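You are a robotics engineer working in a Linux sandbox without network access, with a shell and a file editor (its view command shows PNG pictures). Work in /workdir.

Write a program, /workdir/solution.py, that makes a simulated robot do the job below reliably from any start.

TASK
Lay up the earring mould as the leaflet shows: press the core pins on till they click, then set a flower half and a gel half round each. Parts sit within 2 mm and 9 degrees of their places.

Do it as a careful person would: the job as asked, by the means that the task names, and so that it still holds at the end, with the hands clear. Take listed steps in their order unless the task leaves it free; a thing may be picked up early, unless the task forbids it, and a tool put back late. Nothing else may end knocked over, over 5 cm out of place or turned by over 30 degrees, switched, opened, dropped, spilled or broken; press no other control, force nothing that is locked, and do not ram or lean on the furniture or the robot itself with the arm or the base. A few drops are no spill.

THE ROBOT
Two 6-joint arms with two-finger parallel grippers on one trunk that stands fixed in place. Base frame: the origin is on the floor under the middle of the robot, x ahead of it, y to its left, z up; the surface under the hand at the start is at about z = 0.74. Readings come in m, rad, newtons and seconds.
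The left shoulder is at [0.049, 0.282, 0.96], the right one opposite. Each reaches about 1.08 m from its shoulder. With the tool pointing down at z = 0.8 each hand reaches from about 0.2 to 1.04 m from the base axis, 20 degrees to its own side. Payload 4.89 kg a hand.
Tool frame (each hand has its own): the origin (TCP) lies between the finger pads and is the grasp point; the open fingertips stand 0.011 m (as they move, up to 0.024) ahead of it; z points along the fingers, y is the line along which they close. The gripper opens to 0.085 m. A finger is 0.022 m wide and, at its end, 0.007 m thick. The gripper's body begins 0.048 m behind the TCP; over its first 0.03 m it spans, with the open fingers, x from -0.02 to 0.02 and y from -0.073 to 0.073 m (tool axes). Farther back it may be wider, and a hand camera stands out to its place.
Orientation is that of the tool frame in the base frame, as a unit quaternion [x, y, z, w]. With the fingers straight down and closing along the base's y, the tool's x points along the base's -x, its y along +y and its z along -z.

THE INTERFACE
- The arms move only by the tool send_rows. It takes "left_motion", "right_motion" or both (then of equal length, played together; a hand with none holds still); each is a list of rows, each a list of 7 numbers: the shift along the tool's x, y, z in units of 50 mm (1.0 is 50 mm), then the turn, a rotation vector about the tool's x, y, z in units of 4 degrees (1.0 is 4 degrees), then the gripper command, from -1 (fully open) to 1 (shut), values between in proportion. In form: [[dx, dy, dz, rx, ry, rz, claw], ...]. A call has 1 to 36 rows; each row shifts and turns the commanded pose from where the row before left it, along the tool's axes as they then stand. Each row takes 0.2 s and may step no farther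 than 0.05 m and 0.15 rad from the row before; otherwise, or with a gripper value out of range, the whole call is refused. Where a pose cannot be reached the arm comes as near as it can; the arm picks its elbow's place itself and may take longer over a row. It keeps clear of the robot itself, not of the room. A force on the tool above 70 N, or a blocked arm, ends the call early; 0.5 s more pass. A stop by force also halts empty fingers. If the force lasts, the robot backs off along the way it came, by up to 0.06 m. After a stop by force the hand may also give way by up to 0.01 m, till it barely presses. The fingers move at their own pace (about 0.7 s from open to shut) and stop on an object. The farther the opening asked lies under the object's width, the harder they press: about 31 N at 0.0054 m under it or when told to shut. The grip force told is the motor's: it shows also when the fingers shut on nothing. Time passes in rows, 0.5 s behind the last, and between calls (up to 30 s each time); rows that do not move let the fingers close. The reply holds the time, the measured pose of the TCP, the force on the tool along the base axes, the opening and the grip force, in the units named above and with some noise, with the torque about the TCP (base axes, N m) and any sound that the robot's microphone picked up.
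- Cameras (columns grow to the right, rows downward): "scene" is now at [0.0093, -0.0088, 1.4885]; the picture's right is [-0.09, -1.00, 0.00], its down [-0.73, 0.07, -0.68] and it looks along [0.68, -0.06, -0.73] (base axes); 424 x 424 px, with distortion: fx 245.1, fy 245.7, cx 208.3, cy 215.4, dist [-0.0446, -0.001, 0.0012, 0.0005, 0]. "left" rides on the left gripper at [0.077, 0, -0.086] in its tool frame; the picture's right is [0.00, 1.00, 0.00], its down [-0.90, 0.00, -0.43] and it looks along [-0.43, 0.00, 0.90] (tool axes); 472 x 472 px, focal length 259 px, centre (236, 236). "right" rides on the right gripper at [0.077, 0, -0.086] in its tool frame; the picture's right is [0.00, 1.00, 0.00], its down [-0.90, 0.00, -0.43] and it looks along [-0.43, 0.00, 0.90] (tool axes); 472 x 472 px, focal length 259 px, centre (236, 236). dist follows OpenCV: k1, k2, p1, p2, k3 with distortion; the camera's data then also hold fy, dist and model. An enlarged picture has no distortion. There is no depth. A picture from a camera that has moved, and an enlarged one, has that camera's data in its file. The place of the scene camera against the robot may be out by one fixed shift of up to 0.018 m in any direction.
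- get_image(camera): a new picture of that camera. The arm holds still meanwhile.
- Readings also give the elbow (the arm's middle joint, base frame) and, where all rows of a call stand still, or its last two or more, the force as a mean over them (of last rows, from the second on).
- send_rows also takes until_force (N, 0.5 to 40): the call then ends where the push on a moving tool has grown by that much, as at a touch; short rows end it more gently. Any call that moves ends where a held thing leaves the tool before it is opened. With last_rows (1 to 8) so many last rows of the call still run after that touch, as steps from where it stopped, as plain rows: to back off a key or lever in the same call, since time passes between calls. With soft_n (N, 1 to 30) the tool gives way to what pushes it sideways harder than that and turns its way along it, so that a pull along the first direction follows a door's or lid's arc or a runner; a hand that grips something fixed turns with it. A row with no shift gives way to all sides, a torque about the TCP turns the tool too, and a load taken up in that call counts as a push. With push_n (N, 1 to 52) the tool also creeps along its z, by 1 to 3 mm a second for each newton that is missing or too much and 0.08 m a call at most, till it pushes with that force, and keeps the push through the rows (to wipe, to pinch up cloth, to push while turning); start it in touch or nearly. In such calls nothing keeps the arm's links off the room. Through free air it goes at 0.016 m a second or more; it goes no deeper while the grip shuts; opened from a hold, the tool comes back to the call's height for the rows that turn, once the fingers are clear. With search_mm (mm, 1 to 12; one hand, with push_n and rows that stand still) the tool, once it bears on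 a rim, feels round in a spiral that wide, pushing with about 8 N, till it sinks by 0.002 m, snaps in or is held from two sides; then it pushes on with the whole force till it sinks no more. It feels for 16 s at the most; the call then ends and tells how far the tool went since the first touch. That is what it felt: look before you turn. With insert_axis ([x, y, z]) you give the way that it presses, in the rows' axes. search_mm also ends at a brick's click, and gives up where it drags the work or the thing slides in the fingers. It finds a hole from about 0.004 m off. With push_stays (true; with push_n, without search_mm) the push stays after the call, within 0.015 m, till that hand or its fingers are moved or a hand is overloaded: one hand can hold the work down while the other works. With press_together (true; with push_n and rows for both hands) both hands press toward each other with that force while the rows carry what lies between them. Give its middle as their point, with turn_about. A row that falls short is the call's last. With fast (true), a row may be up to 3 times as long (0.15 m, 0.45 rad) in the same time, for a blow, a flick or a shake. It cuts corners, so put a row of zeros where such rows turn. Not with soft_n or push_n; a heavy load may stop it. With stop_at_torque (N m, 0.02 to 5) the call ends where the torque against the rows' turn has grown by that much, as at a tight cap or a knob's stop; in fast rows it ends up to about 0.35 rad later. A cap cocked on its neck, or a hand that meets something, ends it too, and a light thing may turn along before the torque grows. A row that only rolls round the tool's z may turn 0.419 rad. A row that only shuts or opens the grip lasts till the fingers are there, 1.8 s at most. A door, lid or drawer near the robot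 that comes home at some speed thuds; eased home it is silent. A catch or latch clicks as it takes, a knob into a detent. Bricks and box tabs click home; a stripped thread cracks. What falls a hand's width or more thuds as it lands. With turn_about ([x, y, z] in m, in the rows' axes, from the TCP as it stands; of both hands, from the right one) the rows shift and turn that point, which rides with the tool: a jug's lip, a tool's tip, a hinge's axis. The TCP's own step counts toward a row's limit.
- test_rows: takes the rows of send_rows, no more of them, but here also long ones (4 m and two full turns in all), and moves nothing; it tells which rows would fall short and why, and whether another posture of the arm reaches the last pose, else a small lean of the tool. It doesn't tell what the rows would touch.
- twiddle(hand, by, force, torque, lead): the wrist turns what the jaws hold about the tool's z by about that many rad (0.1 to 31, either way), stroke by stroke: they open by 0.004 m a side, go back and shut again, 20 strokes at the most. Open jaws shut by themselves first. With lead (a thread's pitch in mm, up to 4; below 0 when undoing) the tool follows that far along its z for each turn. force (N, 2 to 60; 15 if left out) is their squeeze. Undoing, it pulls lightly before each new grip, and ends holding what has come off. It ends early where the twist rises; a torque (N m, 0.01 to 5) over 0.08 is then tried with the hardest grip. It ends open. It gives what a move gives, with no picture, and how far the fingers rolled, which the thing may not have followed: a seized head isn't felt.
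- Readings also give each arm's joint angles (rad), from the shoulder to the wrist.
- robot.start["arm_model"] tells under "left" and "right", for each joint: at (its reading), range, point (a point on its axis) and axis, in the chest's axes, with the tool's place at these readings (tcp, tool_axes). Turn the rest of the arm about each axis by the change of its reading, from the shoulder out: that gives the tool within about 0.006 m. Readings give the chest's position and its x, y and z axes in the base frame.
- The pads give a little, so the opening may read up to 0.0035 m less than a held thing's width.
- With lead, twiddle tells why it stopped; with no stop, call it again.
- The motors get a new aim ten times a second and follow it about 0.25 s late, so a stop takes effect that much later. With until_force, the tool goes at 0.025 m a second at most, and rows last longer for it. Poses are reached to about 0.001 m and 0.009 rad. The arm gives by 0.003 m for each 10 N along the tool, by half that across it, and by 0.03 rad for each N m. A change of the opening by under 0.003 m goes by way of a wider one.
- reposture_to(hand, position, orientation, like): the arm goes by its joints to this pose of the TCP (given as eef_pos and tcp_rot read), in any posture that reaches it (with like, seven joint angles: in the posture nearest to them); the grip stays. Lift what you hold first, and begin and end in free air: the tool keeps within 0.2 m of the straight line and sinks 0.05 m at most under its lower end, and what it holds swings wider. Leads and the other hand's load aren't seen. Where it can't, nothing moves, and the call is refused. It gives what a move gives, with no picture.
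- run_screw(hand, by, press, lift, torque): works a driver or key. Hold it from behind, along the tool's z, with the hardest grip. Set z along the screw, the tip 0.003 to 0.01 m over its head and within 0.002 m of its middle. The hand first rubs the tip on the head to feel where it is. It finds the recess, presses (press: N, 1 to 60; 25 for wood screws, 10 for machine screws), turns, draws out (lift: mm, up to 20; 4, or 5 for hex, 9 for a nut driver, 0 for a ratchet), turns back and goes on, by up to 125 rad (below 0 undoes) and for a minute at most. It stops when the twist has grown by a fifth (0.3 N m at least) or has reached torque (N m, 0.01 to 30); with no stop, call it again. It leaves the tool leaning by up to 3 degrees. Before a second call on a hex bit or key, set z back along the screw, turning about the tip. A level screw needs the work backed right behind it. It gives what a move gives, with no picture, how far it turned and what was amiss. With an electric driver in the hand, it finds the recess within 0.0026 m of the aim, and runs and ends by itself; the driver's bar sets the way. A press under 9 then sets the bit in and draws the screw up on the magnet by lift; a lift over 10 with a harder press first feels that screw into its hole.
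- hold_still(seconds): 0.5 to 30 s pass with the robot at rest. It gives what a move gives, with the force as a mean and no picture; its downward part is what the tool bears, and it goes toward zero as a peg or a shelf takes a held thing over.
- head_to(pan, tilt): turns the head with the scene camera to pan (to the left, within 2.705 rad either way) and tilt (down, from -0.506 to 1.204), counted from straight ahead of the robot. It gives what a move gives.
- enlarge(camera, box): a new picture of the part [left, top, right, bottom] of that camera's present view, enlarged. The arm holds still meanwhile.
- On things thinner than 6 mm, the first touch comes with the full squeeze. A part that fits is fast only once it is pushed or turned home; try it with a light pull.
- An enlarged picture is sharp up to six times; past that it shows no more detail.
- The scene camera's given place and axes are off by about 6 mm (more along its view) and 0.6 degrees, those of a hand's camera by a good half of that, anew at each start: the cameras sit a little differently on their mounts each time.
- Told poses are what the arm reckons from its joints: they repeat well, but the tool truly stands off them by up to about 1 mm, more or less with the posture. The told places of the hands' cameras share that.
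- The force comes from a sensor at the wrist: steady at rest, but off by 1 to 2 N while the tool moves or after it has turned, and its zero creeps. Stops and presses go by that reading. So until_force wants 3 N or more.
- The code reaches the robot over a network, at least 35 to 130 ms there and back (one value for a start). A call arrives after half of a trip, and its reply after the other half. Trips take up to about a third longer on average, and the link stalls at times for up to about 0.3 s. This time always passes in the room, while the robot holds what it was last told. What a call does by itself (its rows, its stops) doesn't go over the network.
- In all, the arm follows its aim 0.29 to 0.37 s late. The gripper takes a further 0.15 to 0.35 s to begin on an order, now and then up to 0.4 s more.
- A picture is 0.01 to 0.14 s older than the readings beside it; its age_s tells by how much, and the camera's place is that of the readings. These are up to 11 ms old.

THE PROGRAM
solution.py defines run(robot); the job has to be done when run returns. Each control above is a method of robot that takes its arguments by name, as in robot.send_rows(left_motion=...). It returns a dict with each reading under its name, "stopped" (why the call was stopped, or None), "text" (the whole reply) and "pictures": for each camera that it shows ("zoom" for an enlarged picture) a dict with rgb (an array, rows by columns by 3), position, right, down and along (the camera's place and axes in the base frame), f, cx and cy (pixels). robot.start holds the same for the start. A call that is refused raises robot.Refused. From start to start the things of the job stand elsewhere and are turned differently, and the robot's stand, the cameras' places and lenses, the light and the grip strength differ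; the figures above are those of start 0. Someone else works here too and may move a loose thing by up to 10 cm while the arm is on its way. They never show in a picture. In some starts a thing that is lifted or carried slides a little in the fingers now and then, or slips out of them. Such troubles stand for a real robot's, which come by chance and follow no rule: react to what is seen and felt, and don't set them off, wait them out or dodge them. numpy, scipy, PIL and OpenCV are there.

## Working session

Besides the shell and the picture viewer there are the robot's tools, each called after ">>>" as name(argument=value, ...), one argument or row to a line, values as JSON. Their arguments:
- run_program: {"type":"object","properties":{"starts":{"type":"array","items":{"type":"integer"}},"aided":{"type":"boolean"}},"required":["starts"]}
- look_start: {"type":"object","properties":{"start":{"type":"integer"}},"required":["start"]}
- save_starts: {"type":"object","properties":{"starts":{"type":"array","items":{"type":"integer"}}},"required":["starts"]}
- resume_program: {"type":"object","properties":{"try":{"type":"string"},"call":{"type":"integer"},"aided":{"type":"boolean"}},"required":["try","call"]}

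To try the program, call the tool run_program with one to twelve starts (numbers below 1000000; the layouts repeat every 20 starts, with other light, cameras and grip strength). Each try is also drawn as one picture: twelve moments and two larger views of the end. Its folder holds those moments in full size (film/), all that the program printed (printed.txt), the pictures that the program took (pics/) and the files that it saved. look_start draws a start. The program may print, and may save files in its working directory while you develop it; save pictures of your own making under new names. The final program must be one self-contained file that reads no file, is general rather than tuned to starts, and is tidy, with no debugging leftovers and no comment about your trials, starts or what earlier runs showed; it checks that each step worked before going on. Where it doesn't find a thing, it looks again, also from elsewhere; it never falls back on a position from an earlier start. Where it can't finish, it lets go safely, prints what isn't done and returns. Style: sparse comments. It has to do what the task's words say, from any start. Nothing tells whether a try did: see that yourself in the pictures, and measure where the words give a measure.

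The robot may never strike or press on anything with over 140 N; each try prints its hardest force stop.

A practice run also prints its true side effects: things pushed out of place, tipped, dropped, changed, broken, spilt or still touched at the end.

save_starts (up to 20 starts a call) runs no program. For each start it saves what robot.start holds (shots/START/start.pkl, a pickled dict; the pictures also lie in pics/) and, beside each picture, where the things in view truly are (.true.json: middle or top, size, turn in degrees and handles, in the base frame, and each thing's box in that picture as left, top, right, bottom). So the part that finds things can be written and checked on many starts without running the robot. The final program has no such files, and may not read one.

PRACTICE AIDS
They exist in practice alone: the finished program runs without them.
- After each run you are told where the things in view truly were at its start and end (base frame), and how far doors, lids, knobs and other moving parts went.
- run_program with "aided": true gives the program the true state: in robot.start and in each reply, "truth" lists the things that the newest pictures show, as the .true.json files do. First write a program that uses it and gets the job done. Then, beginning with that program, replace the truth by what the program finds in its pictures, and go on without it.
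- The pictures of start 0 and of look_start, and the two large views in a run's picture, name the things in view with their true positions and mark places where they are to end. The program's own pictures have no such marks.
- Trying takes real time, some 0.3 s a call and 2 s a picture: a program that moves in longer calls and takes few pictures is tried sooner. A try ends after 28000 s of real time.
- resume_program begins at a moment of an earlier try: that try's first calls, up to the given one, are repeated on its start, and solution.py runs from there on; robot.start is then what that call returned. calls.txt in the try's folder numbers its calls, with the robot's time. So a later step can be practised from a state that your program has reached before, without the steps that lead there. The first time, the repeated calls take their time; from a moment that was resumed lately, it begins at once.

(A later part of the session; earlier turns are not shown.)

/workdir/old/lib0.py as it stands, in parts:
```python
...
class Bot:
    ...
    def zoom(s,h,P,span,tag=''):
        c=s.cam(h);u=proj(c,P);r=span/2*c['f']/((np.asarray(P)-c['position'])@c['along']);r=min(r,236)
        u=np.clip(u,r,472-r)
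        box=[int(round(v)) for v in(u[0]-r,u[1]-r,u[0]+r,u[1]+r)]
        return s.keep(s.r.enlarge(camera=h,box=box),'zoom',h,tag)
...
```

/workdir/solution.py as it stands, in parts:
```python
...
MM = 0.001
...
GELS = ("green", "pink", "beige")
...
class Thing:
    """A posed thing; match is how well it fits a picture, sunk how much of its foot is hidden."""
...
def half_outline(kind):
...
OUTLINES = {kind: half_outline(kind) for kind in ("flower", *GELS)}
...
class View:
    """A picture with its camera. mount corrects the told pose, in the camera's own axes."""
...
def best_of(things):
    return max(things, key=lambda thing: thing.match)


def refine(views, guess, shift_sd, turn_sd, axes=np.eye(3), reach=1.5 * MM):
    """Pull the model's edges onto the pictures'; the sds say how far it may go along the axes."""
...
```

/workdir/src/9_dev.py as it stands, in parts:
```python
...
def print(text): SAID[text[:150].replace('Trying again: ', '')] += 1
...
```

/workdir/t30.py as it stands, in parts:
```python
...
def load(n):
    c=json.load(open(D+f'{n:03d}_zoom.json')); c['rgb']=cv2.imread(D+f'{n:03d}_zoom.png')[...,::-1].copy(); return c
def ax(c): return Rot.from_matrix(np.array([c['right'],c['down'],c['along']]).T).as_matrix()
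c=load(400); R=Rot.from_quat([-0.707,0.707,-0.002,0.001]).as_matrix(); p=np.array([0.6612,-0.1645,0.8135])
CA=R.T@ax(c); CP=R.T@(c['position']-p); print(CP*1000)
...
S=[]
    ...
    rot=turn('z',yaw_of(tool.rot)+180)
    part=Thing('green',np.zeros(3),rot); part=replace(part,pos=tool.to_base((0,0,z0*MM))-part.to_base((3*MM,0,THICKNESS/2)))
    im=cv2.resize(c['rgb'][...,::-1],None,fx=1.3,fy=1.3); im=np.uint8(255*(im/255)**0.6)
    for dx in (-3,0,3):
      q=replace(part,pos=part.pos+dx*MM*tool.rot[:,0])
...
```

View /workdir/m2.png

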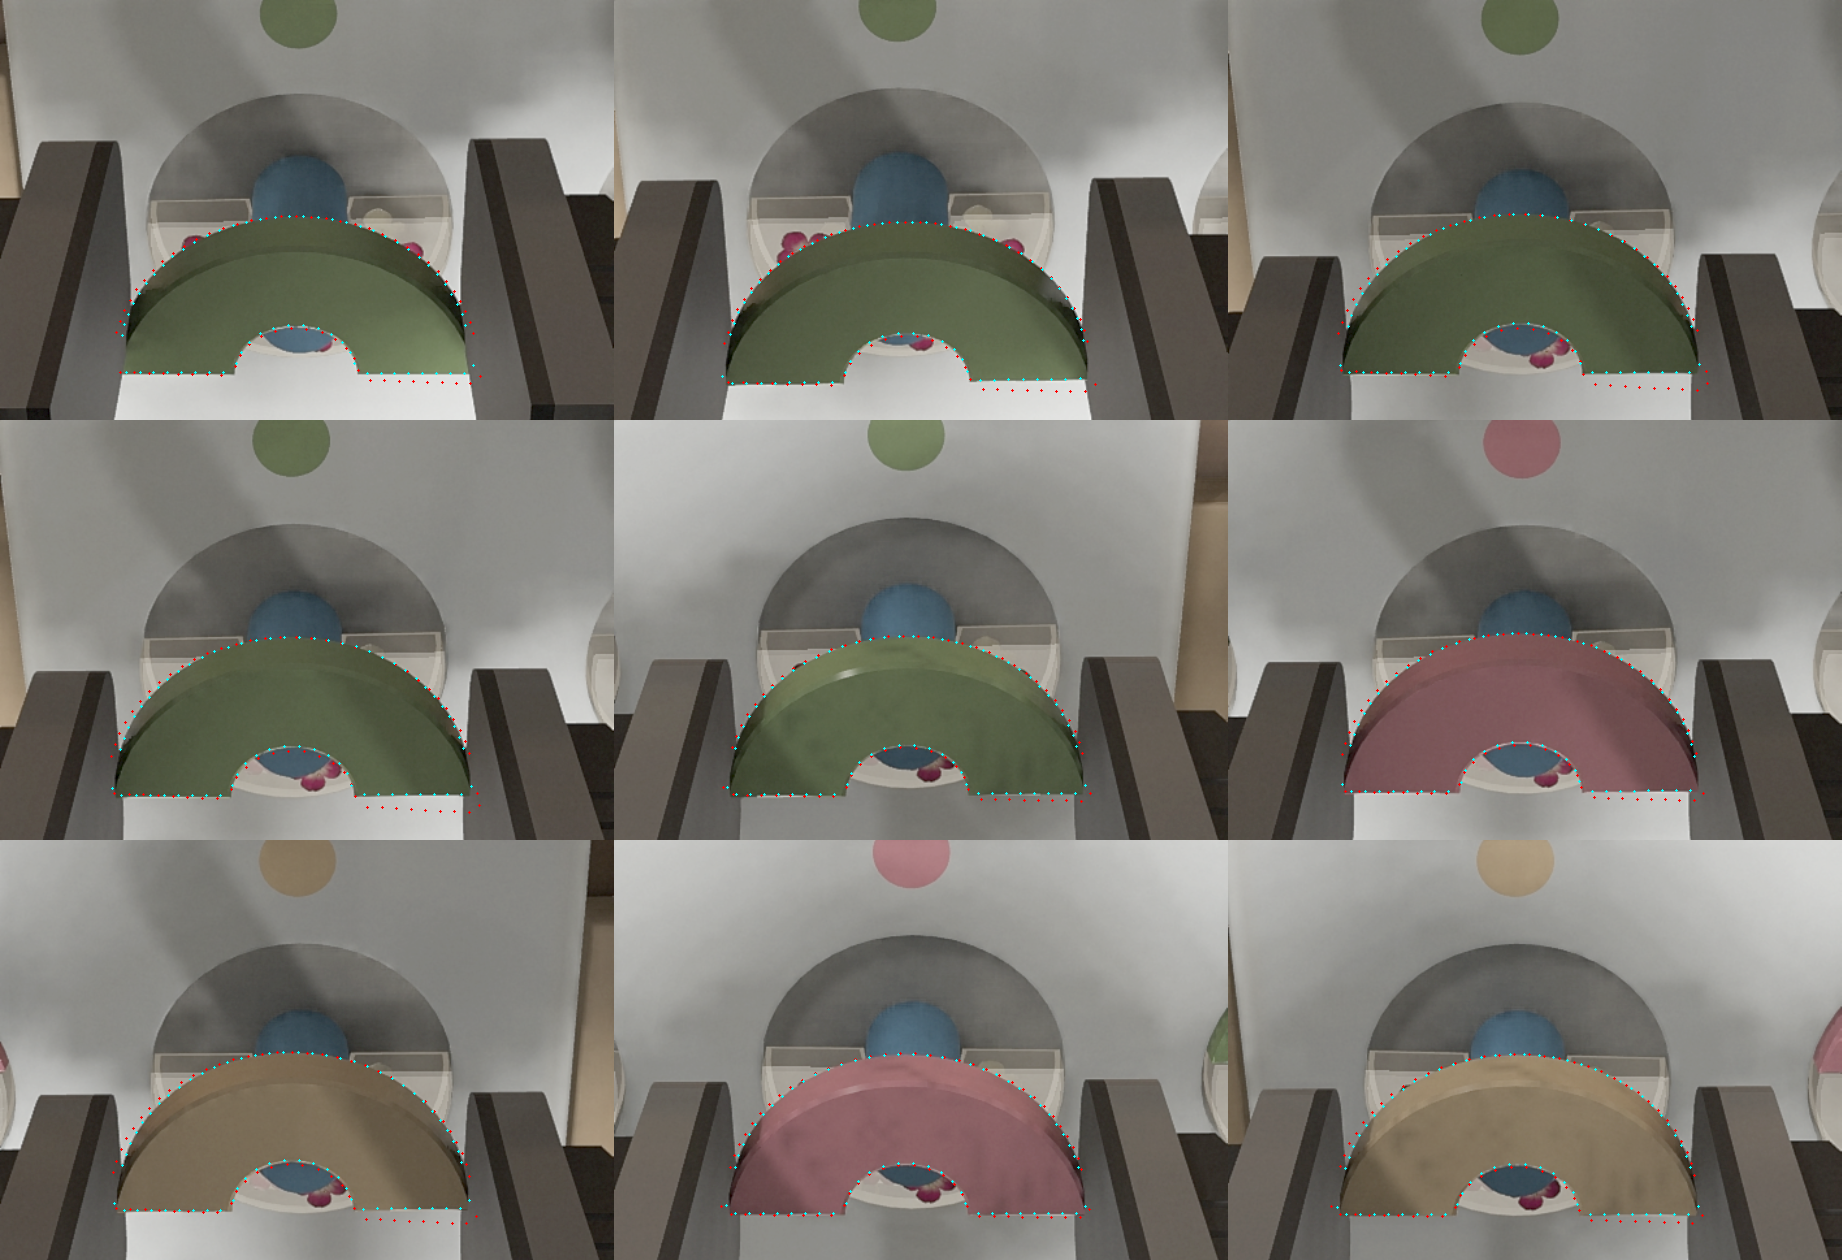

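```bash
cd /workdir && ls -d runs/*/log.pkl | tail -45 | tr '\n' ' '; cat > t31.py <<'E'
import pickle,glob,sys
from solution import *
np.set_printoptions(suppress=True,precision=1)
for f in sum((sorted(glob.glob(g+'/log.pkl')) for g in sys.argv[1:]),[]):
    out={}
    for l in pickle.load(open(f,'rb')):
        for name,a in l.get('args',[]):
            if name!='fit_held': continue
            pic=dict(l['pic'],rgb=cv2.imdecode(l['pic']['rgb'],1)); v=View(pic,np.zeros(6),l['cast']); v.eye,v.axes=l['eye'],l['axes']
            q=Thing(*a[0]); R=a[1]
            still = best_of([refine([v], q, (2 * MM, 0.3 * MM, 0), (0, 0, 4), R, reach * MM) for reach in (1.5, 3)])
            slid = best_of([refine([v], q, (5 * MM, 0.3 * MM, 5 * MM), (3, 12, 5), R, reach * MM) for reach in (1.5, 3, 5)])
            out.setdefault('gel' if q.kind in GELS else q.kind,[]).append(f"{(slid.middle-q.middle)[2]*1000:+.1f}({still.match:.2f}/{slid.match:.2f}){'*' if still.match<=slid.match-.1 else ' '}")
    print(f)
    for k,x in out.items(): print('   ',k.ljust(6),*x[:9])
E
python t31.py 'runs/035*' 'runs/032*' 'runs/031*'
```

```text
runs/022_start27/log.pkl runs/022_start28/log.pkl runs/022_start30/log.pkl runs/022_start31/log.pkl runs/023_start21/log.pkl runs/023_start28/log.pkl runs/023_start30/log.pkl runs/023_start32/log.pkl runs/023_start33/log.pkl runs/023_start34/log.pkl runs/024_start10/log.pkl runs/024_start11/log.pkl runs/024_start13/log.pkl runs/024_start30/log.pkl runs/024_start35/log.pkl runs/024_start36/log.pkl runs/024_start5/log.pkl runs/024_start7/log.pkl runs/025_start30/log.pkl runs/025_start31/log.pkl runs/025_start33/log.pkl runs/025_start37/log.pkl runs/025_start38/log.pkl runs/025_start39/log.pkl runs/029_start0/log.pkl runs/029_start1/log.pkl runs/029_start2/log.pkl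 runs/029_start3/log.pkl runs/029_start4/log.pkl runs/029_start6/log.pkl runs/029_start8/log.pkl runs/029_start9/log.pkl runs/030_start37/log.pkl runs/031_start37/log.pkl runs/032_start20/log.pkl runs/032_start22/log.pkl runs/032_start24/log.pkl runs/032_start25/log.pkl runs/032_start26/log.pkl runs/032_start28/log.pkl runs/032_start31/log.pkl runs/032_start34/log.pkl runs/035_start1049/log.pkl runs/035_start1352/log.pkl runs/035_start1655/log.pkl runs/035_start1049/log.pkl
    pin    -2.0(0.80/0.77)  -1.7(0.78/0.76)  -1.4(0.80/0.77)  -1.1(0.83/0.81)  -1.9(0.85/0.80)  -1.7(0.81/0.77) 
    flower -0.1(0.75/0.76)  +0.0(0.75/0.76)  -0.4(0.75/0.77)  +0.1(0.79/0.81)  -0.2(0.79/0.80)  -0.3(0.80/0.81) 
    gel    -1.5(0.89/0.96)  -1.1(0.92/0.97)  -1.7(0.85/0.93)  -1.2(0.91/0.94)  -2.0(0.85/0.93)  -0.8(0.92/0.95) 
runs/035_start1352/log.pkl
    pin    -2.4(0.82/0.75)  -0.3(0.83/0.83)  -2.1(0.77/0.78)  -0.5(0.68/0.69)  -1.0(0.71/0.70)  -1.0(0.73/0.70) 
    flower +0.3(0.72/0.72)  -0.0(0.73/0.73)  +0.1(0.73/0.72)  +0.7(0.76/0.77)  +0.2(0.78/0.78)  +0.4(0.79/0.78) 
    gel    -0.8(0.94/0.96)  -0.7(0.94/0.97)  -0.9(0.93/0.97)  -0.6(0.91/0.95)  -0.4(0.95/0.96)  -0.3(0.93/0.95) 
runs/035_start1655/log.pkl
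    pin    -3.6(0.68/0.63)  -1.8(0.74/0.73)  -1.6(0.73/0.70)  -1.7(0.74/0.71)  -1.4(0.67/0.65)  -1.6(0.71/0.68) 
    flower +0.6(0.71/0.71)  +0.1(0.71/0.71)  +0.4(0.69/0.70)  +0.2(0.75/0.75)  -0.2(0.74/0.75)  +0.1(0.76/0.76) 
    gel    -1.0(0.91/0.94)  -1.3(0.89/0.94)  -1.0(0.90/0.93)  -0.8(0.89/0.92)  -0.9(0.91/0.93)  -1.2(0.88/0.91) 
runs/032_start20/log.pkl
    pin    -1.6(0.81/0.80)  -1.9(0.84/0.79)  -2.0(0.84/0.83)  -0.2(0.82/0.83)  -1.3(0.81/0.83)  -1.5(0.83/0.81) 
    flower -0.1(0.77/0.77)  -1.3(0.64/0.67)  -0.0(0.75/0.76)  +0.2(0.76/0.76)  -0.4(0.79/0.81)  -0.7(0.76/0.80) 
    gel    -1.8(0.89/0.96)  -1.4(0.90/0.94)  -1.5(0.89/0.93)  -1.9(0.87/0.96)  -1.3(0.90/0.93)  -1.8(0.87/0.97)*
runs/032_start22/log.pkl
    pin    -2.8(0.54/0.58)  -3.5(0.57/0.57)  -3.1(0.59/0.62)  -1.2(0.84/0.84)  -1.8(0.85/0.82)  +0.2(0.85/0.85) 
    flower -0.1(0.73/0.73)  -1.4(0.73/0.77)  -1.1(0.64/0.67)  +0.1(0.74/0.74)  +0.1(0.79/0.80)  +0.1(0.80/0.80) 
    gel    -1.3(0.92/0.96)  -2.2(0.62/0.91)* -1.2(0.93/0.96)  -1.1(0.91/0.95)  -0.8(0.93/0.96)  -0.7(0.93/0.95) 
runs/032_start24/log.pkl
    pin    -2.2(0.60/0.61)  -4.9(0.61/0.64)  -2.7(0.64/0.64)  -1.9(0.58/0.58)  -1.9(0.64/0.65)  -1.3(0.55/0.60) 
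    flower -0.1(0.69/0.70)  -0.4(0.71/0.71)  -0.5(0.68/0.70)  -0.6(0.70/0.75)  -0.4(0.73/0.74)  -0.2(0.73/0.74) 
    gel    -1.5(0.89/0.95)  -2.0(0.62/0.89)* -1.6(0.88/0.94)  -1.1(0.89/0.91)  -1.1(0.91/0.94)  -1.7(0.79/0.88) 
runs/032_start25/log.pkl
    pin    -3.1(0.70/0.67)  -2.6(0.71/0.69)  -2.6(0.73/0.75)  -2.5(0.72/0.70)  -1.3(0.71/0.73)  -1.1(0.68/0.70) 
    flower +0.5(0.77/0.78)  +0.3(0.77/0.79)  +0.1(0.77/0.78)  +0.4(0.82/0.82)  +0.5(0.80/0.79)  +0.7(0.81/0.81) 
    gel    -0.6(0.96/0.97)  -0.3(0.96/0.96)  -1.3(0.91/0.96)  -0.4(0.94/0.95)  -0.3(0.96/0.96)  -0.2(0.94/0.94) 
runs/032_start26/log.pkl
    pin    -1.9(0.61/0.69)  -2.0(0.65/0.65)  -0.9(0.63/0.64)  -0.1(0.65/0.65)  -2.5(0.63/0.64)  -1.8(0.82/0.76) 
    flower +0.1(0.71/0.73)  +0.1(0.73/0.73)  -0.3(0.68/0.72)  +0.1(0.78/0.79)  +0.2(0.78/0.79)  -0.7(0.59/0.62) 
    gel    -0.9(0.91/0.96)  -1.3(0.90/0.94)  -1.0(0.89/0.92)  -1.5(0.83/0.92)  -1.0(0.89/0.93)  -1.7(0.84/0.94) 
runs/032_start28/log.pkl
    pin    -2.3(0.73/0.67)  -1.4(0.74/0.75)  -1.3(0.73/0.71)  -2.0(0.75/0.70)  -1.8(0.77/0.73)  -2.1(0.74/0.69) 
    flower -0.1(0.66/0.67)  -0.5(0.65/0.67)  -0.0(0.67/0.68)  -0.0(0.73/0.74)  -0.1(0.70/0.73)  -0.1(0.73/0.74) 
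    gel    -1.0(0.93/0.96)  +1.1(0.93/0.95)  -1.0(0.89/0.95)  -0.7(0.92/0.95)  -0.6(0.91/0.94)  -1.0(0.93/0.96)  -0.6(0.93/0.94) 
runs/032_start31/log.pkl
    pin    -2.9(0.66/0.67)  -2.3(0.74/0.74)  -2.6(0.68/0.68)  -1.9(0.70/0.68)  -2.0(0.69/0.65) 
    flower -0.0(0.77/0.78)  +0.2(0.77/0.78)  -0.1(0.77/0.77)  +0.1(0.79/0.80)  -1.2(0.78/0.81)  +0.1(0.76/0.77) 
    gel    -1.5(0.84/0.92)  -1.6(0.85/0.92)  -1.4(0.85/0.90)  -1.2(0.88/0.91)  -1.1(0.86/0.89)  -1.5(0.87/0.91) 
runs/032_start34/log.pkl
    pin    -1.9(0.69/0.69)  -2.1(0.64/0.67)  -1.9(0.63/0.65)  -1.8(0.68/0.66)  -2.1(0.63/0.64)  -1.6(0.64/0.66) 
    flower -0.2(0.70/0.70)  -1.8(0.64/0.70)  -0.0(0.69/0.68)  -0.4(0.75/0.76)  -0.5(0.75/0.76)  -0.5(0.70/0.74) 
    gel    -1.2(0.91/0.96)  -1.0(0.88/0.91)  -0.9(0.91/0.94)  -1.0(0.93/0.96)  -1.2(0.81/0.84)  -1.3(0.91/0.96) 
runs/031_start37/log.pkl
    gel    -0.9(0.93/0.95)  -0.6(0.94/0.95)  -1.2(0.91/0.96)  -0.9(0.91/0.93)  -0.6(0.95/0.96)  -0.9(0.94/0.96) 
```

```bash
cd /workdir && cat > t32.py <<'E'
import pickle,glob,sys
import solution as S
from solution import *
from multiprocessing import Pool
cv2.setNumThreads(1)
data=[]
for f in sum((sorted(glob.glob(g+'/log.pkl')) for g in ('runs/035*','runs/032*','runs/031*','runs/029*')),[]):
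    n=0
    for l in pickle.load(open(f,'rb')):
        for name,a in l.get('args',[]):
            if name!='fit_held' or a[0][0] not in GELS: continue
            n+=1
            if n%2: continue
            pic=dict(l['pic'],rgb=cv2.imdecode(l['pic']['rgb'],1)); v=View(pic,np.zeros(6),l['cast']); v.eye,v.axes=l['eye'],l['axes']; v.edges
            data.append((v,Thing(*a[0]),a[1]))
print(len(data))
def go(p):
    S.HALF_RADIUS,S.NOTCH_RADIUS=p[0]*MM,p[1]*MM
    for k in GELS: S.OUTLINES[k]=S.half_outline(k)
    o=[]
    for v,q,R in data:
        still = refine([v], q, (2 * MM, 0.3 * MM, 0), (0, 0, 4), R, 2 * MM)
        slid = refine([v], q, (5 * MM, 0.3 * MM, 5 * MM), (3, 12, 5), R, 2 * MM)
        o.append((still.match,slid.match,(slid.middle-q.middle)[2]*1000,(still.pos-q.pos)@R[:,0]*1000,(slid.pos-q.pos)@R[:,0]*1000))
    return f"{p} {np.median(o,0).round(3)} sd {np.std(o,0).round(2)}"
with Pool(4) as P:
    for r in P.map(go,list(product((17.7,17.6,17.55,17.5,17.45),(5.9,6.0)))): print(r)
E
OMP_NUM_THREADS=1 python t32.py
sed -e 's/^for n,z0 in .*/for n,z0 in ((275,20.8),(302,20.8),(328,20.8),(355,20.8)):/' -e "s/Thing('green'/Thing('flower'/" -e 's/for dx in (-3,0,3)/for dx in (0,)/' -e '/imwrite/d' t30.py > t30b.py; python t30b.py | tail -8
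```

```text
60
(17.7, 5.9) [ 0.906  0.941 -1.01   0.093 -0.539] sd [0.06 0.02 0.51 0.37 0.45]
(17.7, 6.0) [ 0.905  0.937 -0.945  0.076 -0.509] sd [0.06 0.02 0.52 0.37 0.45]
(17.6, 5.9) [ 0.931  0.943 -0.361  0.165 -0.08 ] sd [0.06 0.02 0.51 0.38 0.45]
(17.6, 6.0) [ 0.924  0.937 -0.3    0.151 -0.052] sd [0.05 0.02 0.51 0.38 0.45]
(17.55, 5.9) [ 0.935  0.943 -0.053  0.2    0.148] sd [0.06 0.02 0.51 0.39 0.44]
(17.55, 6.0) [0.928 0.934 0.013 0.188 0.174] sd [0.06 0.02 0.51 0.39 0.44]
(17.5, 5.9) [0.931 0.943 0.267 0.235 0.375] sd [0.06 0.02 0.5  0.39 0.44]
(17.5, 6.0) [0.924 0.934 0.325 0.224 0.403] sd [0.06 0.02 0.51 0.39 0.44]
(17.45, 5.9) [0.925 0.942 0.585 0.27  0.612] sd [0.06 0.02 0.51 0.4  0.44]
(17.45, 6.0) [0.913 0.932 0.637 0.26  0.639] sd [0.06 0.02 0.51 0.39 0.44]
275 dots [[-0.4, 0.6], [-0.3, 0.6], [-0.5, 0.6]]
    0 still [ 8.59 -0.25 20.81] 0.3 slid [ 9.61 -0.01 21.34] 0.37 22.5
302 dots [[-0.5, 0.1], [-0.4, 0.2]]
    0 still [ 8.44 -0.24 20.8 ] 0.26 slid [ 8.76 -0.   21.16] 0.42 21.7
328 dots [[-0.6, -0.1], [-0.5, -0.1]]
    0 still [ 8.9  -0.46 20.79] 0.29 slid [ 9.58  0.14 20.96] 0.43 19.8
355 dots [[-0.5, 0.1], [-0.4, 0.1], [-0.3, 0.2]]
    0 still [ 7.03  0.4  20.77] 0.17 slid [ 9.22  0.05 20.97] 0.4 26.0
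```

```bash
cd /workdir && sed -i 's/for dx in (0,)/for dx in (-6,-4,-2,2,4)/' t30b.py; python t30b.py | tail -24 | awk '/dots/ || $(NF-1)>0.55'; sed 's/^D=/import solution as S_; S_.HALF_RADIUS=17.55*MM; OUTLINES["green"]=half_outline("green")\nD=/; s/for dx in (-3,0,3)/for dx in (0,)/' t30.py > t30c.py; python t30c.py | grep still
```

```text
275 dots [[-0.4, 0.6], [-0.3, 0.6], [-0.5, 0.6]]
    2 still [11.29 -0.56 20.81] 0.64 slid [10.04 -0.57 23.  ] 0.75 1.2
    4 still [11.29 -0.56 20.81] 0.64 slid [10.04 -0.57 23.  ] 0.76 1.2
302 dots [[-0.5, 0.1], [-0.4, 0.2]]
    2 still [11.1  -0.58 20.8 ] 0.65 slid [ 9.86 -0.58 22.96] 0.78 1.2
    4 still [11.11 -0.58 20.8 ] 0.65 slid [ 9.88 -0.58 22.94] 0.79 1.3
328 dots [[-0.6, -0.1], [-0.5, -0.1]]
    2 still [11.4  -0.56 20.79] 0.65 slid [10.18 -0.57 22.91] 0.79 1.5
    4 still [11.4  -0.56 20.79] 0.65 slid [10.19 -0.57 22.9 ] 0.79 1.5
355 dots [[-0.5, 0.1], [-0.4, 0.1], [-0.3, 0.2]]
    2 still [12.03 -0.48 20.77] 0.62 slid [10.73 -0.55 23.08] 0.79 1.8
    4 still [12.04 -0.49 20.77] 0.62 slid [10.71 -0.55 23.14] 0.8 1.5
    0 still [-1.93 -0.28 20.81] 0.68 slid [-4.19 -0.42 23.92] 0.93 0.9
    0 still [ 1.53 -0.28 21.01] 0.79 slid [ 0.27 -0.56 23.  ] 0.97 1.8
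    0 still [10.3   0.02 21.  ] 0.66 slid [ 8.07 -0.45 25.02] 0.96 0.8
    0 still [ 9.44 -0.01 21.01] 0.71 slid [ 7.3  -0.49 24.85] 0.95 1.1
    0 still [ 8.47 -0.45 20.99] 0.8 slid [ 7.26 -0.47 22.91] 0.95 0.8
    0 still [ 9.01 -0.44 21.  ] 0.79 slid [ 7.6  -0.53 23.32] 0.96 0.7
    0 still [10.37 -0.18 21.02] 0.7 slid [ 8.42 -0.56 24.49] 0.93 0.4
    0 still [ 8.92 -0.49 21.  ] 0.88 slid [ 7.91 -0.52 22.61] 0.96 0.6
    0 still [ 9.63 -0.43 21.01] 0.78 slid [ 8.24 -0.49 23.27] 0.94 0.4
```

```bash
cd /workdir && sed '/^mould=/,$d' t30.py > t33.py && cat >> t33.py <<'E'
for n in (24,28,275,288,292,302,314,328,355,372,376,391,400,415,430,454,483,495,499,509,536,579,604,630,647): print(n,pic(n)[1].pos*1000)
import pickle
for f in sum((sorted(glob.glob(g+'/log.pkl')) for g in ('runs/035*','runs/032*','runs/029*')),[]):
    L=pickle.load(open(f,'rb')); print(f,{l['cam']:round(l['mould'][0][2]*1000,1) for l in L if l.get('mould')})
E
python t33.py; grep -A14 "> set_half" runs/035_start1049/out.txt | grep -E "lower" | cut -c1-130 | head -30
```

```text
[ 80.22  -1.35 -83.18]
24 [ 622.8  -151.44  838.42]
28 [590.22 -93.69 838.37]
275 [608.86 -95.65 813.14]
288 [ 608.85 -101.39  826.6 ]
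292 [678.96  13.85 824.55]
302 [ 662.08 -152.52  813.51]
314 [ 661.48 -146.56  826.85]
328 [ 557.24 -153.3   813.4 ]
355 [ 609.31 -152.62  814.3 ]
372 [ 632.54 -122.84  856.55]
376 [ 546.55 -346.73  824.52]
391 [ 555.3  -328.59  824.56]
400 [ 661.2 -164.5  813.5]
415 [ 660.65 -156.38  824.22]
430 [ 660.63 -160.29  816.21]
454 [ 661.91 -151.93  815.18]
483 [ 661.89 -152.44  814.56]
495 [ 661.64 -157.97  827.14]
499 [ 546.91 -276.24  825.14]
509 [662.83 -95.26 813.44]
536 [ 610.14 -152.93  813.26]
579 [ 558.22 -151.84  814.56]
604 [610.08 -95.62 813.71]
630 [559.2 -95.7 813.9]
647 [ 633.46 -123.77  856.77]
runs/035_start1049/log.pkl {'scene': np.float64(773.0), 'right': np.float64(762.9)}
runs/035_start1352/log.pkl {'scene': np.float64(769.3), 'left': np.float64(762.6), 'right': np.float64(762.8)}
runs/035_start1655/log.pkl {'scene': np.float64(762.0), 'left': np.float64(762.3), 'right': np.float64(762.8)}
runs/032_start20/log.pkl {'scene': np.float64(758.4), 'right': np.float64(763.4)}
runs/032_start22/log.pkl {'scene': np.float64(773.7), 'left': np.float64(763.2), 'right': np.float64(763.0)}
runs/032_start24/log.pkl {'scene': np.float64(761.9), 'right': np.float64(762.9)}
runs/032_start25/log.pkl {'scene': np.float64(775.3), 'left': np.float64(763.0), 'right': np.float64(762.3)}
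runs/032_start26/log.pkl {'scene': np.float64(754.1), 'left': np.float64(762.3), 'right': np.float64(762.5)}
runs/032_start28/log.pkl {'scene': np.float64(770.9), 'right': np.float64(762.2)}
runs/032_start31/log.pkl {'scene': np.float64(763.4), 'right': np.float64(762.2), 'left': np.float64(763.0)}
runs/032_start34/log.pkl {'scene': np.float64(775.1), 'right': np.float64(763.3)}
runs/029_start0/log.pkl {'scene': np.float64(767.8), 'right': np.float64(763.1)}
runs/029_start1/log.pkl {'scene': np.float64(765.9), 'left': np.float64(762.7), 'right': np.float64(762.7)}
runs/029_start2/log.pkl {'scene': np.float64(764.3), 'left': np.float64(763.2), 'right': np.float64(762.5)}
runs/029_start3/log.pkl {'scene': np.float64(774.4), 'right': np.float64(762.5)}
runs/029_start4/log.pkl {'scene': np.float64(766.5), 'right': np.float64(762.7)}
runs/029_start6/log.pkl {'scene': np.float64(768.2), 'left': np.float64(762.4), 'right': np.float64(763.3)}
runs/029_start8/log.pkl {'scene': np.float64(771.2), 'right': np.float64(762.6)}
runs/029_start9/log.pkl {'scene': np.float64(764.4), 'right': np.float64(762.1)}
> set_half flower 4
< fit_held flower@[611.5, -156.3, 790.2] h-89.4 t0.0 m0.75
  held flower [-0.1, 0.0, -0.0] [ 0.    0.   -0.33] 0.75
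  #169 t208.2 r lower<set_half [612.4, -151.9, 786.1] [90.0, 0.2, 0.0] F [0.0, 0.1, 0.0] w 34.8 15.0 {'until_force': 3.5} ["stoppe
> set_half flower 0
< fit_held flower@[507.1, -155.7, 790.0] h-89.6 t0.1 m0.75
  held flower [-0.2, -0.0, 0.0] [-0.    0.   -0.56] 0.75
  #194 t238.1 r lower<set_half [507.8, -151.3, 786.2] [89.5, 0.1, -0.2] F [0.2, 0.8, 0.7] w 34.8 12.4 {'until_force': 3.5} ["stopp
> set_half flower 2
< fit_held flower@[559.8, -155.7, 790.1] h-90.4 t0.3 m0.75
  held flower [0.1, 0.1, -0.0] [-0.   -0.    0.25] 0.75
  #219 t268.0 r lower<set_half [559.6, -151.6, 786.3] [90.0, -0.3, 0.6] F [0.1, -0.4, 1.2] w 34.8 14.5 {'until_force': 3.5} ["stop
> set_half flower 5
< fit_held flower@[610.5, -192.8, 790.3] h89.5 t0.3 m0.79
  held flower [-0.1, -0.4, 0.0] [ 0.   -0.    0.47] 0.79
  #244 t300.1 r lower<set_half [611.8, -198.4, 786.2] [-89.4, -0.2, -0.4] F [-1.1, 0.1, 0.5] w 34.8 12.7 {'until_force': 3.5} ["st
> set_half flower 1
< fit_held flower@[508.0, -193.1, 790.1] h90.4 t0.3 m0.79
  held flower [-0.3, 0.1, 0.0] [ 0.   -0.   -0.14] 0.79
  #269 t335.9 r lower<set_half [507.7, -197.4, 786.3] [-90.6, 0.4, -0.2] F [0.0, 0.7, -0.3] w 34.8 14.8 {'until_force': 3.5} ["sto
> set_half flower 3
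< fit_held flower@[559.9, -192.8, 790.1] h90.4 t0.4 m0.80
  held flower [-0.3, 0.1, 0.0] [-0.    0.   -0.12] 0.8
  #294 t371.5 r lower<set_half [560.3, -198.4, 786.3] [-90.2, 0.4, -0.1] F [0.8, 0.6, 0.5] w 34.8 12.4 {'until_force': 3.5} ["stop
  #323 t410.9 r lower<set_half [612.2, -208.2, 786.2] [90.3, 0.1, 0.1] F [0.0, -0.5, 0.3] w 34.8 15.7 {'until_force': 3.5} ["stopp
  #348 t444.1 r lower<set_half [612.2, -142.1, 786.3] [-89.7, 0.0, -0.2] F [-0.7, 0.1, 0.4] w 34.8 15.3 {'until_force': 3.5} ["sto
  #373 t476.9 r lower<set_half [559.5, -207.8, 787.0] [89.8, -0.2, 0.3] F [1.3, -0.4, 0.1] w 34.8 15.5 {'until_force': 3.5} ["stop
  #374 t478.0 r lower<set_half [559.6, -207.7, 786.2] [89.8, -0.2, 0.3] F [0.1, 0.9, 0.7] w 34.8 15.6 {'until_force': 3.5} ["stopp
  #399 t516.4 r lower<set_half [508.0, -208.9, 786.7] [89.8, 0.2, -0.0] F [0.0, 0.4, -0.2] w 34.8 15.5 {'until_force': 3.5} ["stop
  #424 t548.5 r lower<set_half [560.6, -142.1, 787.4] [-98.2, -0.2, 0.2] F [0.2, 0.1, 0.5] w 34.4 13.7 {'until_force': 3.5} ["stop
```

```bash
cd /workdir && sed -n 1,40p runs/036_start3412/calls.txt | tr '\n' ';'; grep -E "feel" runs/035_start1049/out.txt | head -8 | cut -c1-250
cat > solution.py <<'E'
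def run(robot):
    s = robot.start
    print(s["stopped"], s["right_eef_pos"], s["right_tcp_rot"], s["right_ft_force"], s["right_gripper_width"])
    for i in range(2):
        s = robot.send_rows(right_motion=[[0, 0, 0.04, 0, 0, 0, 1 - 0.011 / 0.0425]] * 8, until_force=4)
        print(s["stopped"], s["right_eef_pos"], s["right_tcp_rot"], s["right_ft_force"], s["right_gripper_width"])
E
```

```text
1 2.1 s send_rows;2 3.1 s send_rows;3 4.0 s send_rows;4 5.7 s send_rows;5 7.0 s head_to;6 7.1 s get_image;7 8.5 s head_to;8 8.6 s get_image;9 8.7 s enlarge;10 9.7 s enlarge;11 12.5 s enlarge;12 15.4 s enlarge;13 20.1 s send_rows;14 21.6 s send_rows;15 22.7 s hold_still;16 22.8 s enlarge;17 24.6 s send_rows;18 25.9 s send_rows;19 27.0 s hold_still;20 27.1 s enlarge;21 32.7 s send_rows;22 33.8 s hold_still;23 33.9 s enlarge;24 35.7 s send_rows;25 37.0 s send_rows;26 38.1 s hold_still;27 38.1 s enlarge;28 40.6 s send_rows;29 41.9 s send_rows;30 43.3 s send_rows;31 46.9 s send_rows;32 48.0 s send_rows;33 50.0 s send_rows;34 53.7 s send_rows;35 58.0 s send_rows;36 59.6 s send_rows;37 60.6 s hold_still;38 60.7 s enlarge;39 62.6 s send_rows;40 63.9 s send_rows;  #30 t41.3 r feel<calibrate [534.6, -175.0, 806.1] [115.5, 0.1, 0.2] F [-0.3, -0.9, 0.0] w 10.7 0.1 {'until_force': 6} 
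  #31 t44.4 r lower<feel [534.8, -174.8, 787.2] [115.5, 0.1, 0.1] F [0.0, 0.6, 1.3] w 10.7 0.1 {'until_force': 4} ["stopped in row 13 (right hand): the force on the tool changed by as much as was asked; the commanded pose now lies on the row's line, 
  #32 t45.2 r let_go<feel [534.3, -175.0, 821.5] [115.5, 0.1, 0.1] F [0.1, 0.8, -0.4] w 10.7 0.1  
  #173 t213.4 r feel<is_down [611.7, -155.4, 801.1] [90.0, -0.2, -0.2] F [0.3, 0.9, -0.3] w 17.0 0.1 {'until_force': 6} 
  #174 t215.8 r lower<feel [611.8, -155.2, 789.1] [90.0, -0.2, -0.1] F [-0.2, -0.8, 0.6] w 17.0 0.0 {'until_force': 4} ["stopped in row 9 (right hand): the force on the tool changed by as much as was asked; the commanded pose now lies on the row's li
  #175 t216.7 r let_go<feel [611.9, -155.9, 824.7] [90.0, -0.2, -0.2] F [0.6, -1.4, -0.1] w 17.0 0.0  
  #198 t243.3 r feel<is_down [507.7, -155.4, 801.1] [90.0, 0.1, -0.2] F [-0.4, 0.1, 0.6] w 17.0 0.1 {'until_force': 6} 
  #199 t245.7 r lower<feel [508.0, -155.4, 789.3] [90.0, 0.1, -0.2] F [0.2, 0.3, 0.1] w 17.0 0.1 {'until_force': 4} ["stopped in row 9 (right hand): the force on the tool changed by as much as was asked; the commanded pose now lies on the row's line,
```

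>>> resume_program(
  try="036_start3412",
  call=31,
  aided=true,
)

```text
start 3412: the program ran to its end; ended at 49 s after 2 calls; force stops 0; side effects: batch mould is still touched; picture: runs/040_start3412/film.png
truly, at the start (base frame, m): flower half middle [0.545, 0.08, 0.763], turned -90.0 degrees; beige gel half middle [0.613, -0.272, 0.763], turned -90.0 degrees; flower half middle [0.545, 0.01, 0.763], turned -90.0 degrees; beige gel half middle [0.613, -0.342, 0.763], turned -90.0 degrees; flower half middle [0.613, 0.08, 0.763], turned -90.0 degrees; pink gel half middle [0.681, -0.272, 0.763], turned -90.0 degrees; flower half middle [0.613, 0.01, 0.763], turned -90.0 degrees; pink gel half middle [0.681, -0.342, 0.763], turned -90.0 degrees; flower half middle [0.681, 0.08, 0.763], turned -90.0 degrees; green gel half middle [0.545, -0.272, 0.763], turned -90.0 degrees; flower half middle [0.681, 0.01, 0.763], turned -90.0 degrees; green gel half middle [0.545, -0.342, 0.763], turned -90.0 degrees; core pin middle [0.778, -0.044, 0.763], turned 134.0 degrees; core pin middle [0.64, -0.437, 0.763], turned -62.0 degrees; core pin middle [0.554, 0.263, 0.751], turned 0.0 degrees; core pin middle [0.498, -0.441, 0.763], turned -58.0 degrees
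truly, at the end (base frame, m): flower half middle [0.545, 0.08, 0.763], turned -90.0 degrees; flower half middle [0.545, 0.01, 0.763], turned -90.0 degrees; flower half middle [0.613, 0.08, 0.763], turned -90.0 degrees; flower half middle [0.613, 0.01, 0.763], turned -90.0 degrees; flower half middle [0.681, 0.08, 0.763], turned -90.0 degrees; flower half middle [0.681, 0.01, 0.763], turned -90.0 degrees; core pin middle [0.778, -0.044, 0.763], turned 133.0 degrees; core pin middle [0.554, 0.263, 0.751], turned 0.0 degrees; core pin middle [0.72, 0.169, 0.763], turned -12.0 degrees; earring mould middle [0.61, -0.125, 0.758], turned -90.0 degrees; earring board middle [0.76, -0.125, 0.75], turned -90.0 degrees; folded green t-shirt middle [0.4, 0.607, 0.771], turned -89.0 degrees; cream middle [0.587, 0.58, 0.757], turned -90.0 degrees; earring leaflet middle [0.924, -0.125, 0.885], turned -90.0 degrees; green t-shirt middle [0.659, 0.391, 0.775], its own corners (two of the hem, then the upper outer ends) [[0.579, 0.396, 0.742], [0.656, 0.414, 0.742], [0.677, 0.291, 0.741], [0.599, 0.463, 0.743]], the middle of its top edge [0.752, 0.338, 0.742], 18% lying open; folded green t-shirt middle [0.408, 0.612, 0.75], turned -91.0 degrees
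stopped in row 15 (right hand): the force on the tool changed by as much as was asked; the commanded pose now lies on the row's line, as far along as the tool got [0.5843, -0.1251, 0.7869] [0.859, -0.512, 0.0, 0.0] [-0.5, 0.1, 0.1] 0.0108
stopped in row 3 (right hand): the force on the tool changed by as much as was asked; the commanded pose now lies on the row's line, as far along as the tool got [0.5843, -0.1251, 0.7869] [0.859, -0.512, 0.0, 0.0] [0.1, -0.4, 0.6] 0.0108
stopped in row 3 (right hand): the force on the tool changed by as much as was asked; the commanded pose now lies on the row's line, as far along as the tool got [0.5843, -0.1251, 0.7869] [0.859, -0.512, 0.0, 0.0] [0.1, -0.1, 0.6] 0.0108
```

```bash
cd /workdir && cp old/final_1.py solution.py; for f in runs/038_start3412/pics/*.json runs/036_start3412/pics/{400_zoom,000_right}.json; do echo $f; cut -c1-170 $f; echo; done; grep -E "hover<locate|carry<aim|travel<carry|travel<hover" runs/035_start1049/out.txt | sed -n '1,8p;40,52p' | cut -c1-110; python - <<'E'
import pickle,numpy as np
for l in pickle.load(open('/workdir/runs/035_start1049/log.pkl','rb'))[30:36]: print(l['tag'],l['call'],np.round(l['pic']['position']*1000,1))
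E
sed '/^mould=/,$d' t30.py > t33.py; cat >> t33.py <<'E'
for n in (19,24,28,33,141): print(n,pic(n)[1].pos*1000)
for j in sorted(glob.glob(D+'*zoom.json'))[20:56]:
    n=int(j.split('/')[-1][:3]); print(n,pic(n)[1].pos*1000,end='; ')
E
python t33.py
```

```text
runs/038_start3412/pics/431_zoom.json
{"position": [0.6609, -0.2406, 0.8998], "right": [-1.0, -0.0002, -0.0033], "down": [-0.0016, 0.9036, 0.4285], "along": [0.0029, 0.4285, -0.9036], "f": 1052.1, "cx": 236.0

runs/038_start3412/pics/432_right.json
{"position": [0.6609, -0.2406, 0.8998], "right": [-1.0, -0.0002, -0.0033], "down": [-0.0016, 0.9036, 0.4285], "along": [0.0029, 0.4285, -0.9036], "f": 258.6, "cx": 236.0,

runs/036_start3412/pics/400_zoom.json
{"position": [0.6622, -0.2446, 0.8968], "right": [-1.0, -0.0018, 0.0027], "down": [-0.0005, 0.903, 0.4297], "along": [-0.0032, 0.4297, -0.903], "f": 1043.1, "cx": 238.0, 

runs/036_start3412/pics/000_right.json
{"position": [0.5621, -0.2769, 1.1493], "right": [0.0009, 1.0, -0.0007], "down": [0.9031, -0.0005, 0.4297], "along": [0.4297, -0.001, -0.9031], "f": 258.6, "cx": 236.0, "

  #13 t19.8 r travel<hover [509.3, -280.8, 1060.3] [-64.4, -0.1, -0.1] F [-2.3, -1.8, 2.0] w 85.1 0.0  
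  #14 t21.3 r travel<hover [509.0, -281.7, 924.1] [-64.4, -0.1, -0.1] F [-2.4, -1.9, 1.9] w 85.1 0.0  
  #17 t24.0 r travel<hover [574.3, -204.1, 924.1] [-64.3, -0.1, -0.1] F [-2.9, -0.9, 1.7] w 85.1 0.0  
  #18 t25.2 r travel<hover [574.6, -204.1, 831.0] [-64.3, -0.1, -0.1] F [-2.2, -0.8, 2.7] w 85.1 0.0  
  #21 t31.8 r travel<hover [548.1, -150.8, 831.3] [115.7, -0.1, -0.1] F [4.1, 1.5, -4.0] w 85.1 0.1  
  #24 t34.2 r travel<hover [548.6, -151.0, 910.9] [115.5, -0.0, -0.3] F [3.7, 1.6, -3.7] w 85.1 0.0  
  #25 t35.5 r travel<hover [477.6, -211.3, 910.7] [115.5, -0.2, -0.3] F [3.5, 2.3, -4.6] w 85.1 0.0  
  #28 t38.7 r travel<hover [534.0, -174.8, 910.8] [115.5, 0.1, 0.1] F [3.5, 1.6, -4.1] w 10.7 0.1  
  #138 t172.9 r travel<carry [614.7, -272.9, 822.2] [0.0, 0.0, 0.1] F [0.3, -0.3, -0.9] w 10.7 25.5  
  #139 t174.3 r travel<carry [559.5, -202.7, 822.2] [0.0, 0.0, 0.1] F [-0.5, 0.6, -1.1] w 10.7 25.9  
  #149 t185.1 r travel<hover [558.1, -202.9, 853.8] [-0.0, -0.2, 0.1] F [-0.7, 0.1, -0.4] w 85.1 0.1  
  #150 t185.9 r travel<hover [579.7, -174.7, 853.6] [0.0, -0.1, -0.1] F [-0.9, -1.1, 0.4] w 85.1 0.0  
  #153 t190.2 r travel<hover [631.3, 30.3, 852.5] [89.7, 0.2, 0.1] F [2.7, 1.7, -3.4] w 50.3 0.1  
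  #154 t191.1 r travel<hover [631.4, 29.6, 821.9] [89.6, 0.2, -0.0] F [2.4, 1.8, -2.9] w 50.3 0.0  
  #157 t194.3 r travel<hover [631.9, 37.1, 822.7] [90.0, 0.2, 0.0] F [2.5, 1.2, -3.3] w 45.1 0.1  
  #161 t200.0 r travel<carry [631.7, 36.7, 810.7] [90.5, 0.2, 0.0] F [-1.1, -0.2, -0.3] w 34.8 14.7  
  #162 t202.2 r travel<carry [611.5, -149.9, 810.9] [90.5, 0.2, 0.0] F [-1.0, 0.1, 0.0] w 34.8 15.1  
  #172 t211.8 r travel<hover [612.0, -155.5, 825.3] [90.0, 0.2, -0.1] F [0.0, -0.1, -0.4] w 17.0 0.0  
  #178 t220.1 r travel<hover [494.1, 30.7, 825.1] [90.0, 0.0, 0.2] F [-0.2, -0.4, -0.3] w 50.0 0.0  
  #179 t220.9 r travel<hover [495.8, 30.4, 821.9] [89.8, 0.0, 0.2] F [-0.1, -0.8, 0.0] w 50.0 0.2  
  #182 t224.2 r travel<hover [495.1, 37.5, 823.1] [90.4, -0.1, 0.2] F [0.4, -1.2, -0.1] w 45.1 0.1  
inspect<locate 132 [ 538.3 -275.2  907.7]
view_cell<aim_at 141 [ 482.5 -203.9  908.5]
aim_at<press_pin 142 [ 482.5 -203.9  908.5]
view_cell<verify 148 [ 481.1 -203.5  910.8]
audit<advance 152 [ 502.5 -174.9  939.2]
inspect<locate 156 [630.4 -47.3 907.9]
[ 80.22  -1.35 -83.18]
19 [ 559.8  -231.25  921.13]
24 [ 622.8  -151.44  838.42]
28 [590.22 -93.69 838.37]
33 [ 530.99 -165.84  918.44]
141 [ 692.68 -492.46  824.97]
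116 [780.61 -43.43 822.31]; 126 [ 664.51 -151.85  823.41]; 127 [ 664.52 -151.85  823.41]; 134 [ 664.36 -151.7   819.46]; 141 [ 692.68 -492.46  824.97]; 150 [ 611.09 -152.97  826.18]; 151 [ 611.09 -152.97  826.18]; 158 [ 612.2  -151.89  827.5 ]; 163 [ 646.62 -438.43  824.42]; 173 [ 560.14 -151.13  824.63]; 174 [ 560.14 -151.13  824.53]; 180 [ 559.84 -152.06  827.04]; 185 [ 503.58 -442.43  824.18]; 195 [613.89 -95.29 824.99]; 196 [613.89 -95.29 824.99]; 202 [612.83 -94.74 827.03]; 207 [ 632.26 -123.72  855.86]; 211 [678.51  83.7  824.18]; 220 [659.64 -95.19 813.19]; 221 [659.64 -95.19 813.19]; 234 [ 661.1  -100.61  827.5 ]; 238 [542.84  84.07 823.77]; 247 [556.92 -95.78 813.62]; 248 [556.92 -95.79 813.62]; 261 [ 556.36 -101.12  827.49]; 265 [610.38  84.55 824.14]; 274 [608.86 -95.65 813.14]; 275 [608.86 -95.65 813.14]; 288 [ 608.85 -101.39  826.6 ]; 292 [678.96  13.85 824.55]; 301 [ 662.08 -152.52  813.51]; 302 [ 662.08 -152.52  813.51]; 314 [ 661.48 -146.56  826.85]; 319 [542.95  14.34 824.44]; 327 [ 557.24 -153.29  813.4 ]; 328 [ 557.24 -153.3   813.4 ]; 
```

```bash
cd /workdir && sed -i 's/^c=load(400)/c=load(430)/; s/0\.763/0.7626/g; s/for dx in (-3,0,3)/for dx in (0,)/' t30.py t30b.py t30c.py && python t30.py | grep -E "dots|still"; echo flowers; python t30b.py | tail -24 | awk '$(NF-1)>0.55 && /still/'; echo smaller; python t30c.py | grep still
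```

```text
400 dots [[-0.2, 0.6], [-0.2, 0.6]]
    0 still [ 5.12  0.06 20.8 ] 0.27 slid [ 3.54  0.13 23.44] 0.31 15.0
430 dots [[0.8, 0.6], [0.9, 0.7]]
    0 still [ 4.89 -0.09 21.01] 0.19 slid [-4.68 -0.21 21.64] 0.97 1.5
454 dots [[0.7, 0.5], [0.8, 0.6]]
    0 still [ 4.81 -0.04 21.  ] 0.74 slid [ 3.2  -0.1  23.67] 0.96 0.5
483 dots [[1.1, 0.4], [1.1, 0.5]]
    0 still [ 3.93 -0.11 21.01] 0.78 slid [ 2.43 -0.15 23.46] 0.95 0.8
509 dots [[0.2, 0.2], [0.3, 0.4]]
    0 still [ 2.73 -0.13 20.99] 0.94 slid [ 2.4  -0.12 21.51] 0.95 0.3
536 dots [[0.8, 0.3], [0.9, 0.4], [0.9, 0.5]]
    0 still [ 3.31 -0.11 20.99] 0.93 slid [ 2.75 -0.16 21.92] 0.96 1.1
579 dots [[0.7, 0.1], [0.8, 0.2]]
    0 still [ 4.84 -0.17 21.01] 0.83 slid [ 3.6  -0.21 23.05] 0.93 0.5
604 dots [[0.1, 0.4], [0.2, 0.5], [0.2, 0.6]]
    0 still [ 3.18 -0.11 21.  ] 0.95 slid [ 3.1  -0.17 21.13] 0.96 1.1
630 dots [[0.5, -0.1], [0.6, 0.1]]
    0 still [ 3.92 -0.09 21.  ] 0.92 slid [ 3.39 -0.14 21.86] 0.94 0.7
flowers
    -4 still [ 5.77 -0.17 20.8 ] 0.74 slid [ 5.84 -0.16 20.71] 0.76 1.1
    -2 still [ 5.77 -0.17 20.8 ] 0.74 slid [ 5.84 -0.16 20.7 ] 0.76 1.1
    2 still [ 5.77 -0.17 20.8 ] 0.74 slid [ 5.87 -0.16 20.66] 0.75 1.3
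    4 still [ 5.77 -0.17 20.8 ] 0.74 slid [ 5.8  -0.15 20.8 ] 0.74 1.3
    -4 still [ 5.58 -0.17 20.79] 0.78 slid [ 5.65 -0.16 20.68] 0.79 1.1
    -2 still [ 5.58 -0.17 20.79] 0.78 slid [ 5.66 -0.16 20.67] 0.79 1.1
    2 still [ 5.58 -0.17 20.79] 0.78 slid [ 5.69 -0.16 20.62] 0.79 1.3
    4 still [ 5.58 -0.17 20.79] 0.78 slid [ 5.68 -0.16 20.64] 0.79 1.1
    -4 still [ 5.88 -0.17 20.79] 0.79 slid [ 5.99 -0.16 20.61] 0.79 1.4
    -2 still [ 5.88 -0.17 20.79] 0.79 slid [ 5.99 -0.16 20.61] 0.79 1.4
    2 still [ 5.88 -0.17 20.79] 0.79 slid [ 6.   -0.15 20.59] 0.79 1.5
    4 still [ 5.88 -0.17 20.79] 0.79 slid [ 6.   -0.15 20.58] 0.79 1.5
    -2 still [ 6.55 -0.14 20.76] 0.79 slid [ 6.5  -0.14 20.85] 0.8 1.4
    2 still [ 6.56 -0.14 20.76] 0.79 slid [ 6.51 -0.14 20.84] 0.8 1.4
    4 still [ 6.56 -0.14 20.76] 0.79 slid [ 6.52 -0.14 20.82] 0.8 1.4
smaller
    0 still [ 5.25 -0.01 20.8 ] 0.26 slid [ 3.24 -0.06 24.27] 0.32 14.0
    0 still [ 4.83 -0.11 21.01] 0.17 slid [-3.94 -0.2  20.72] 0.97 1.7
    0 still [ 4.94 -0.07 21.  ] 0.84 slid [ 3.87 -0.09 22.74] 0.96 0.7
    0 still [ 4.06 -0.13 21.01] 0.87 slid [ 3.12 -0.14 22.52] 0.95 0.9
    0 still [ 2.83 -0.13 20.99] 0.95 slid [ 3.09 -0.11 20.58] 0.95 0.5
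    0 still [ 3.42 -0.1  20.99] 0.95 slid [ 3.43 -0.16 20.99] 0.96 1.1
    0 still [ 4.94 -0.17 21.01] 0.89 slid [ 4.28 -0.2  22.1 ] 0.94 0.6
    0 still [ 3.28 -0.1  21.  ] 0.94 slid [ 3.78 -0.15 20.21] 0.96 1.0
    0 still [ 4.02 -0.09 21.  ] 0.94 slid [ 4.08 -0.12 20.91] 0.95 0.6
```

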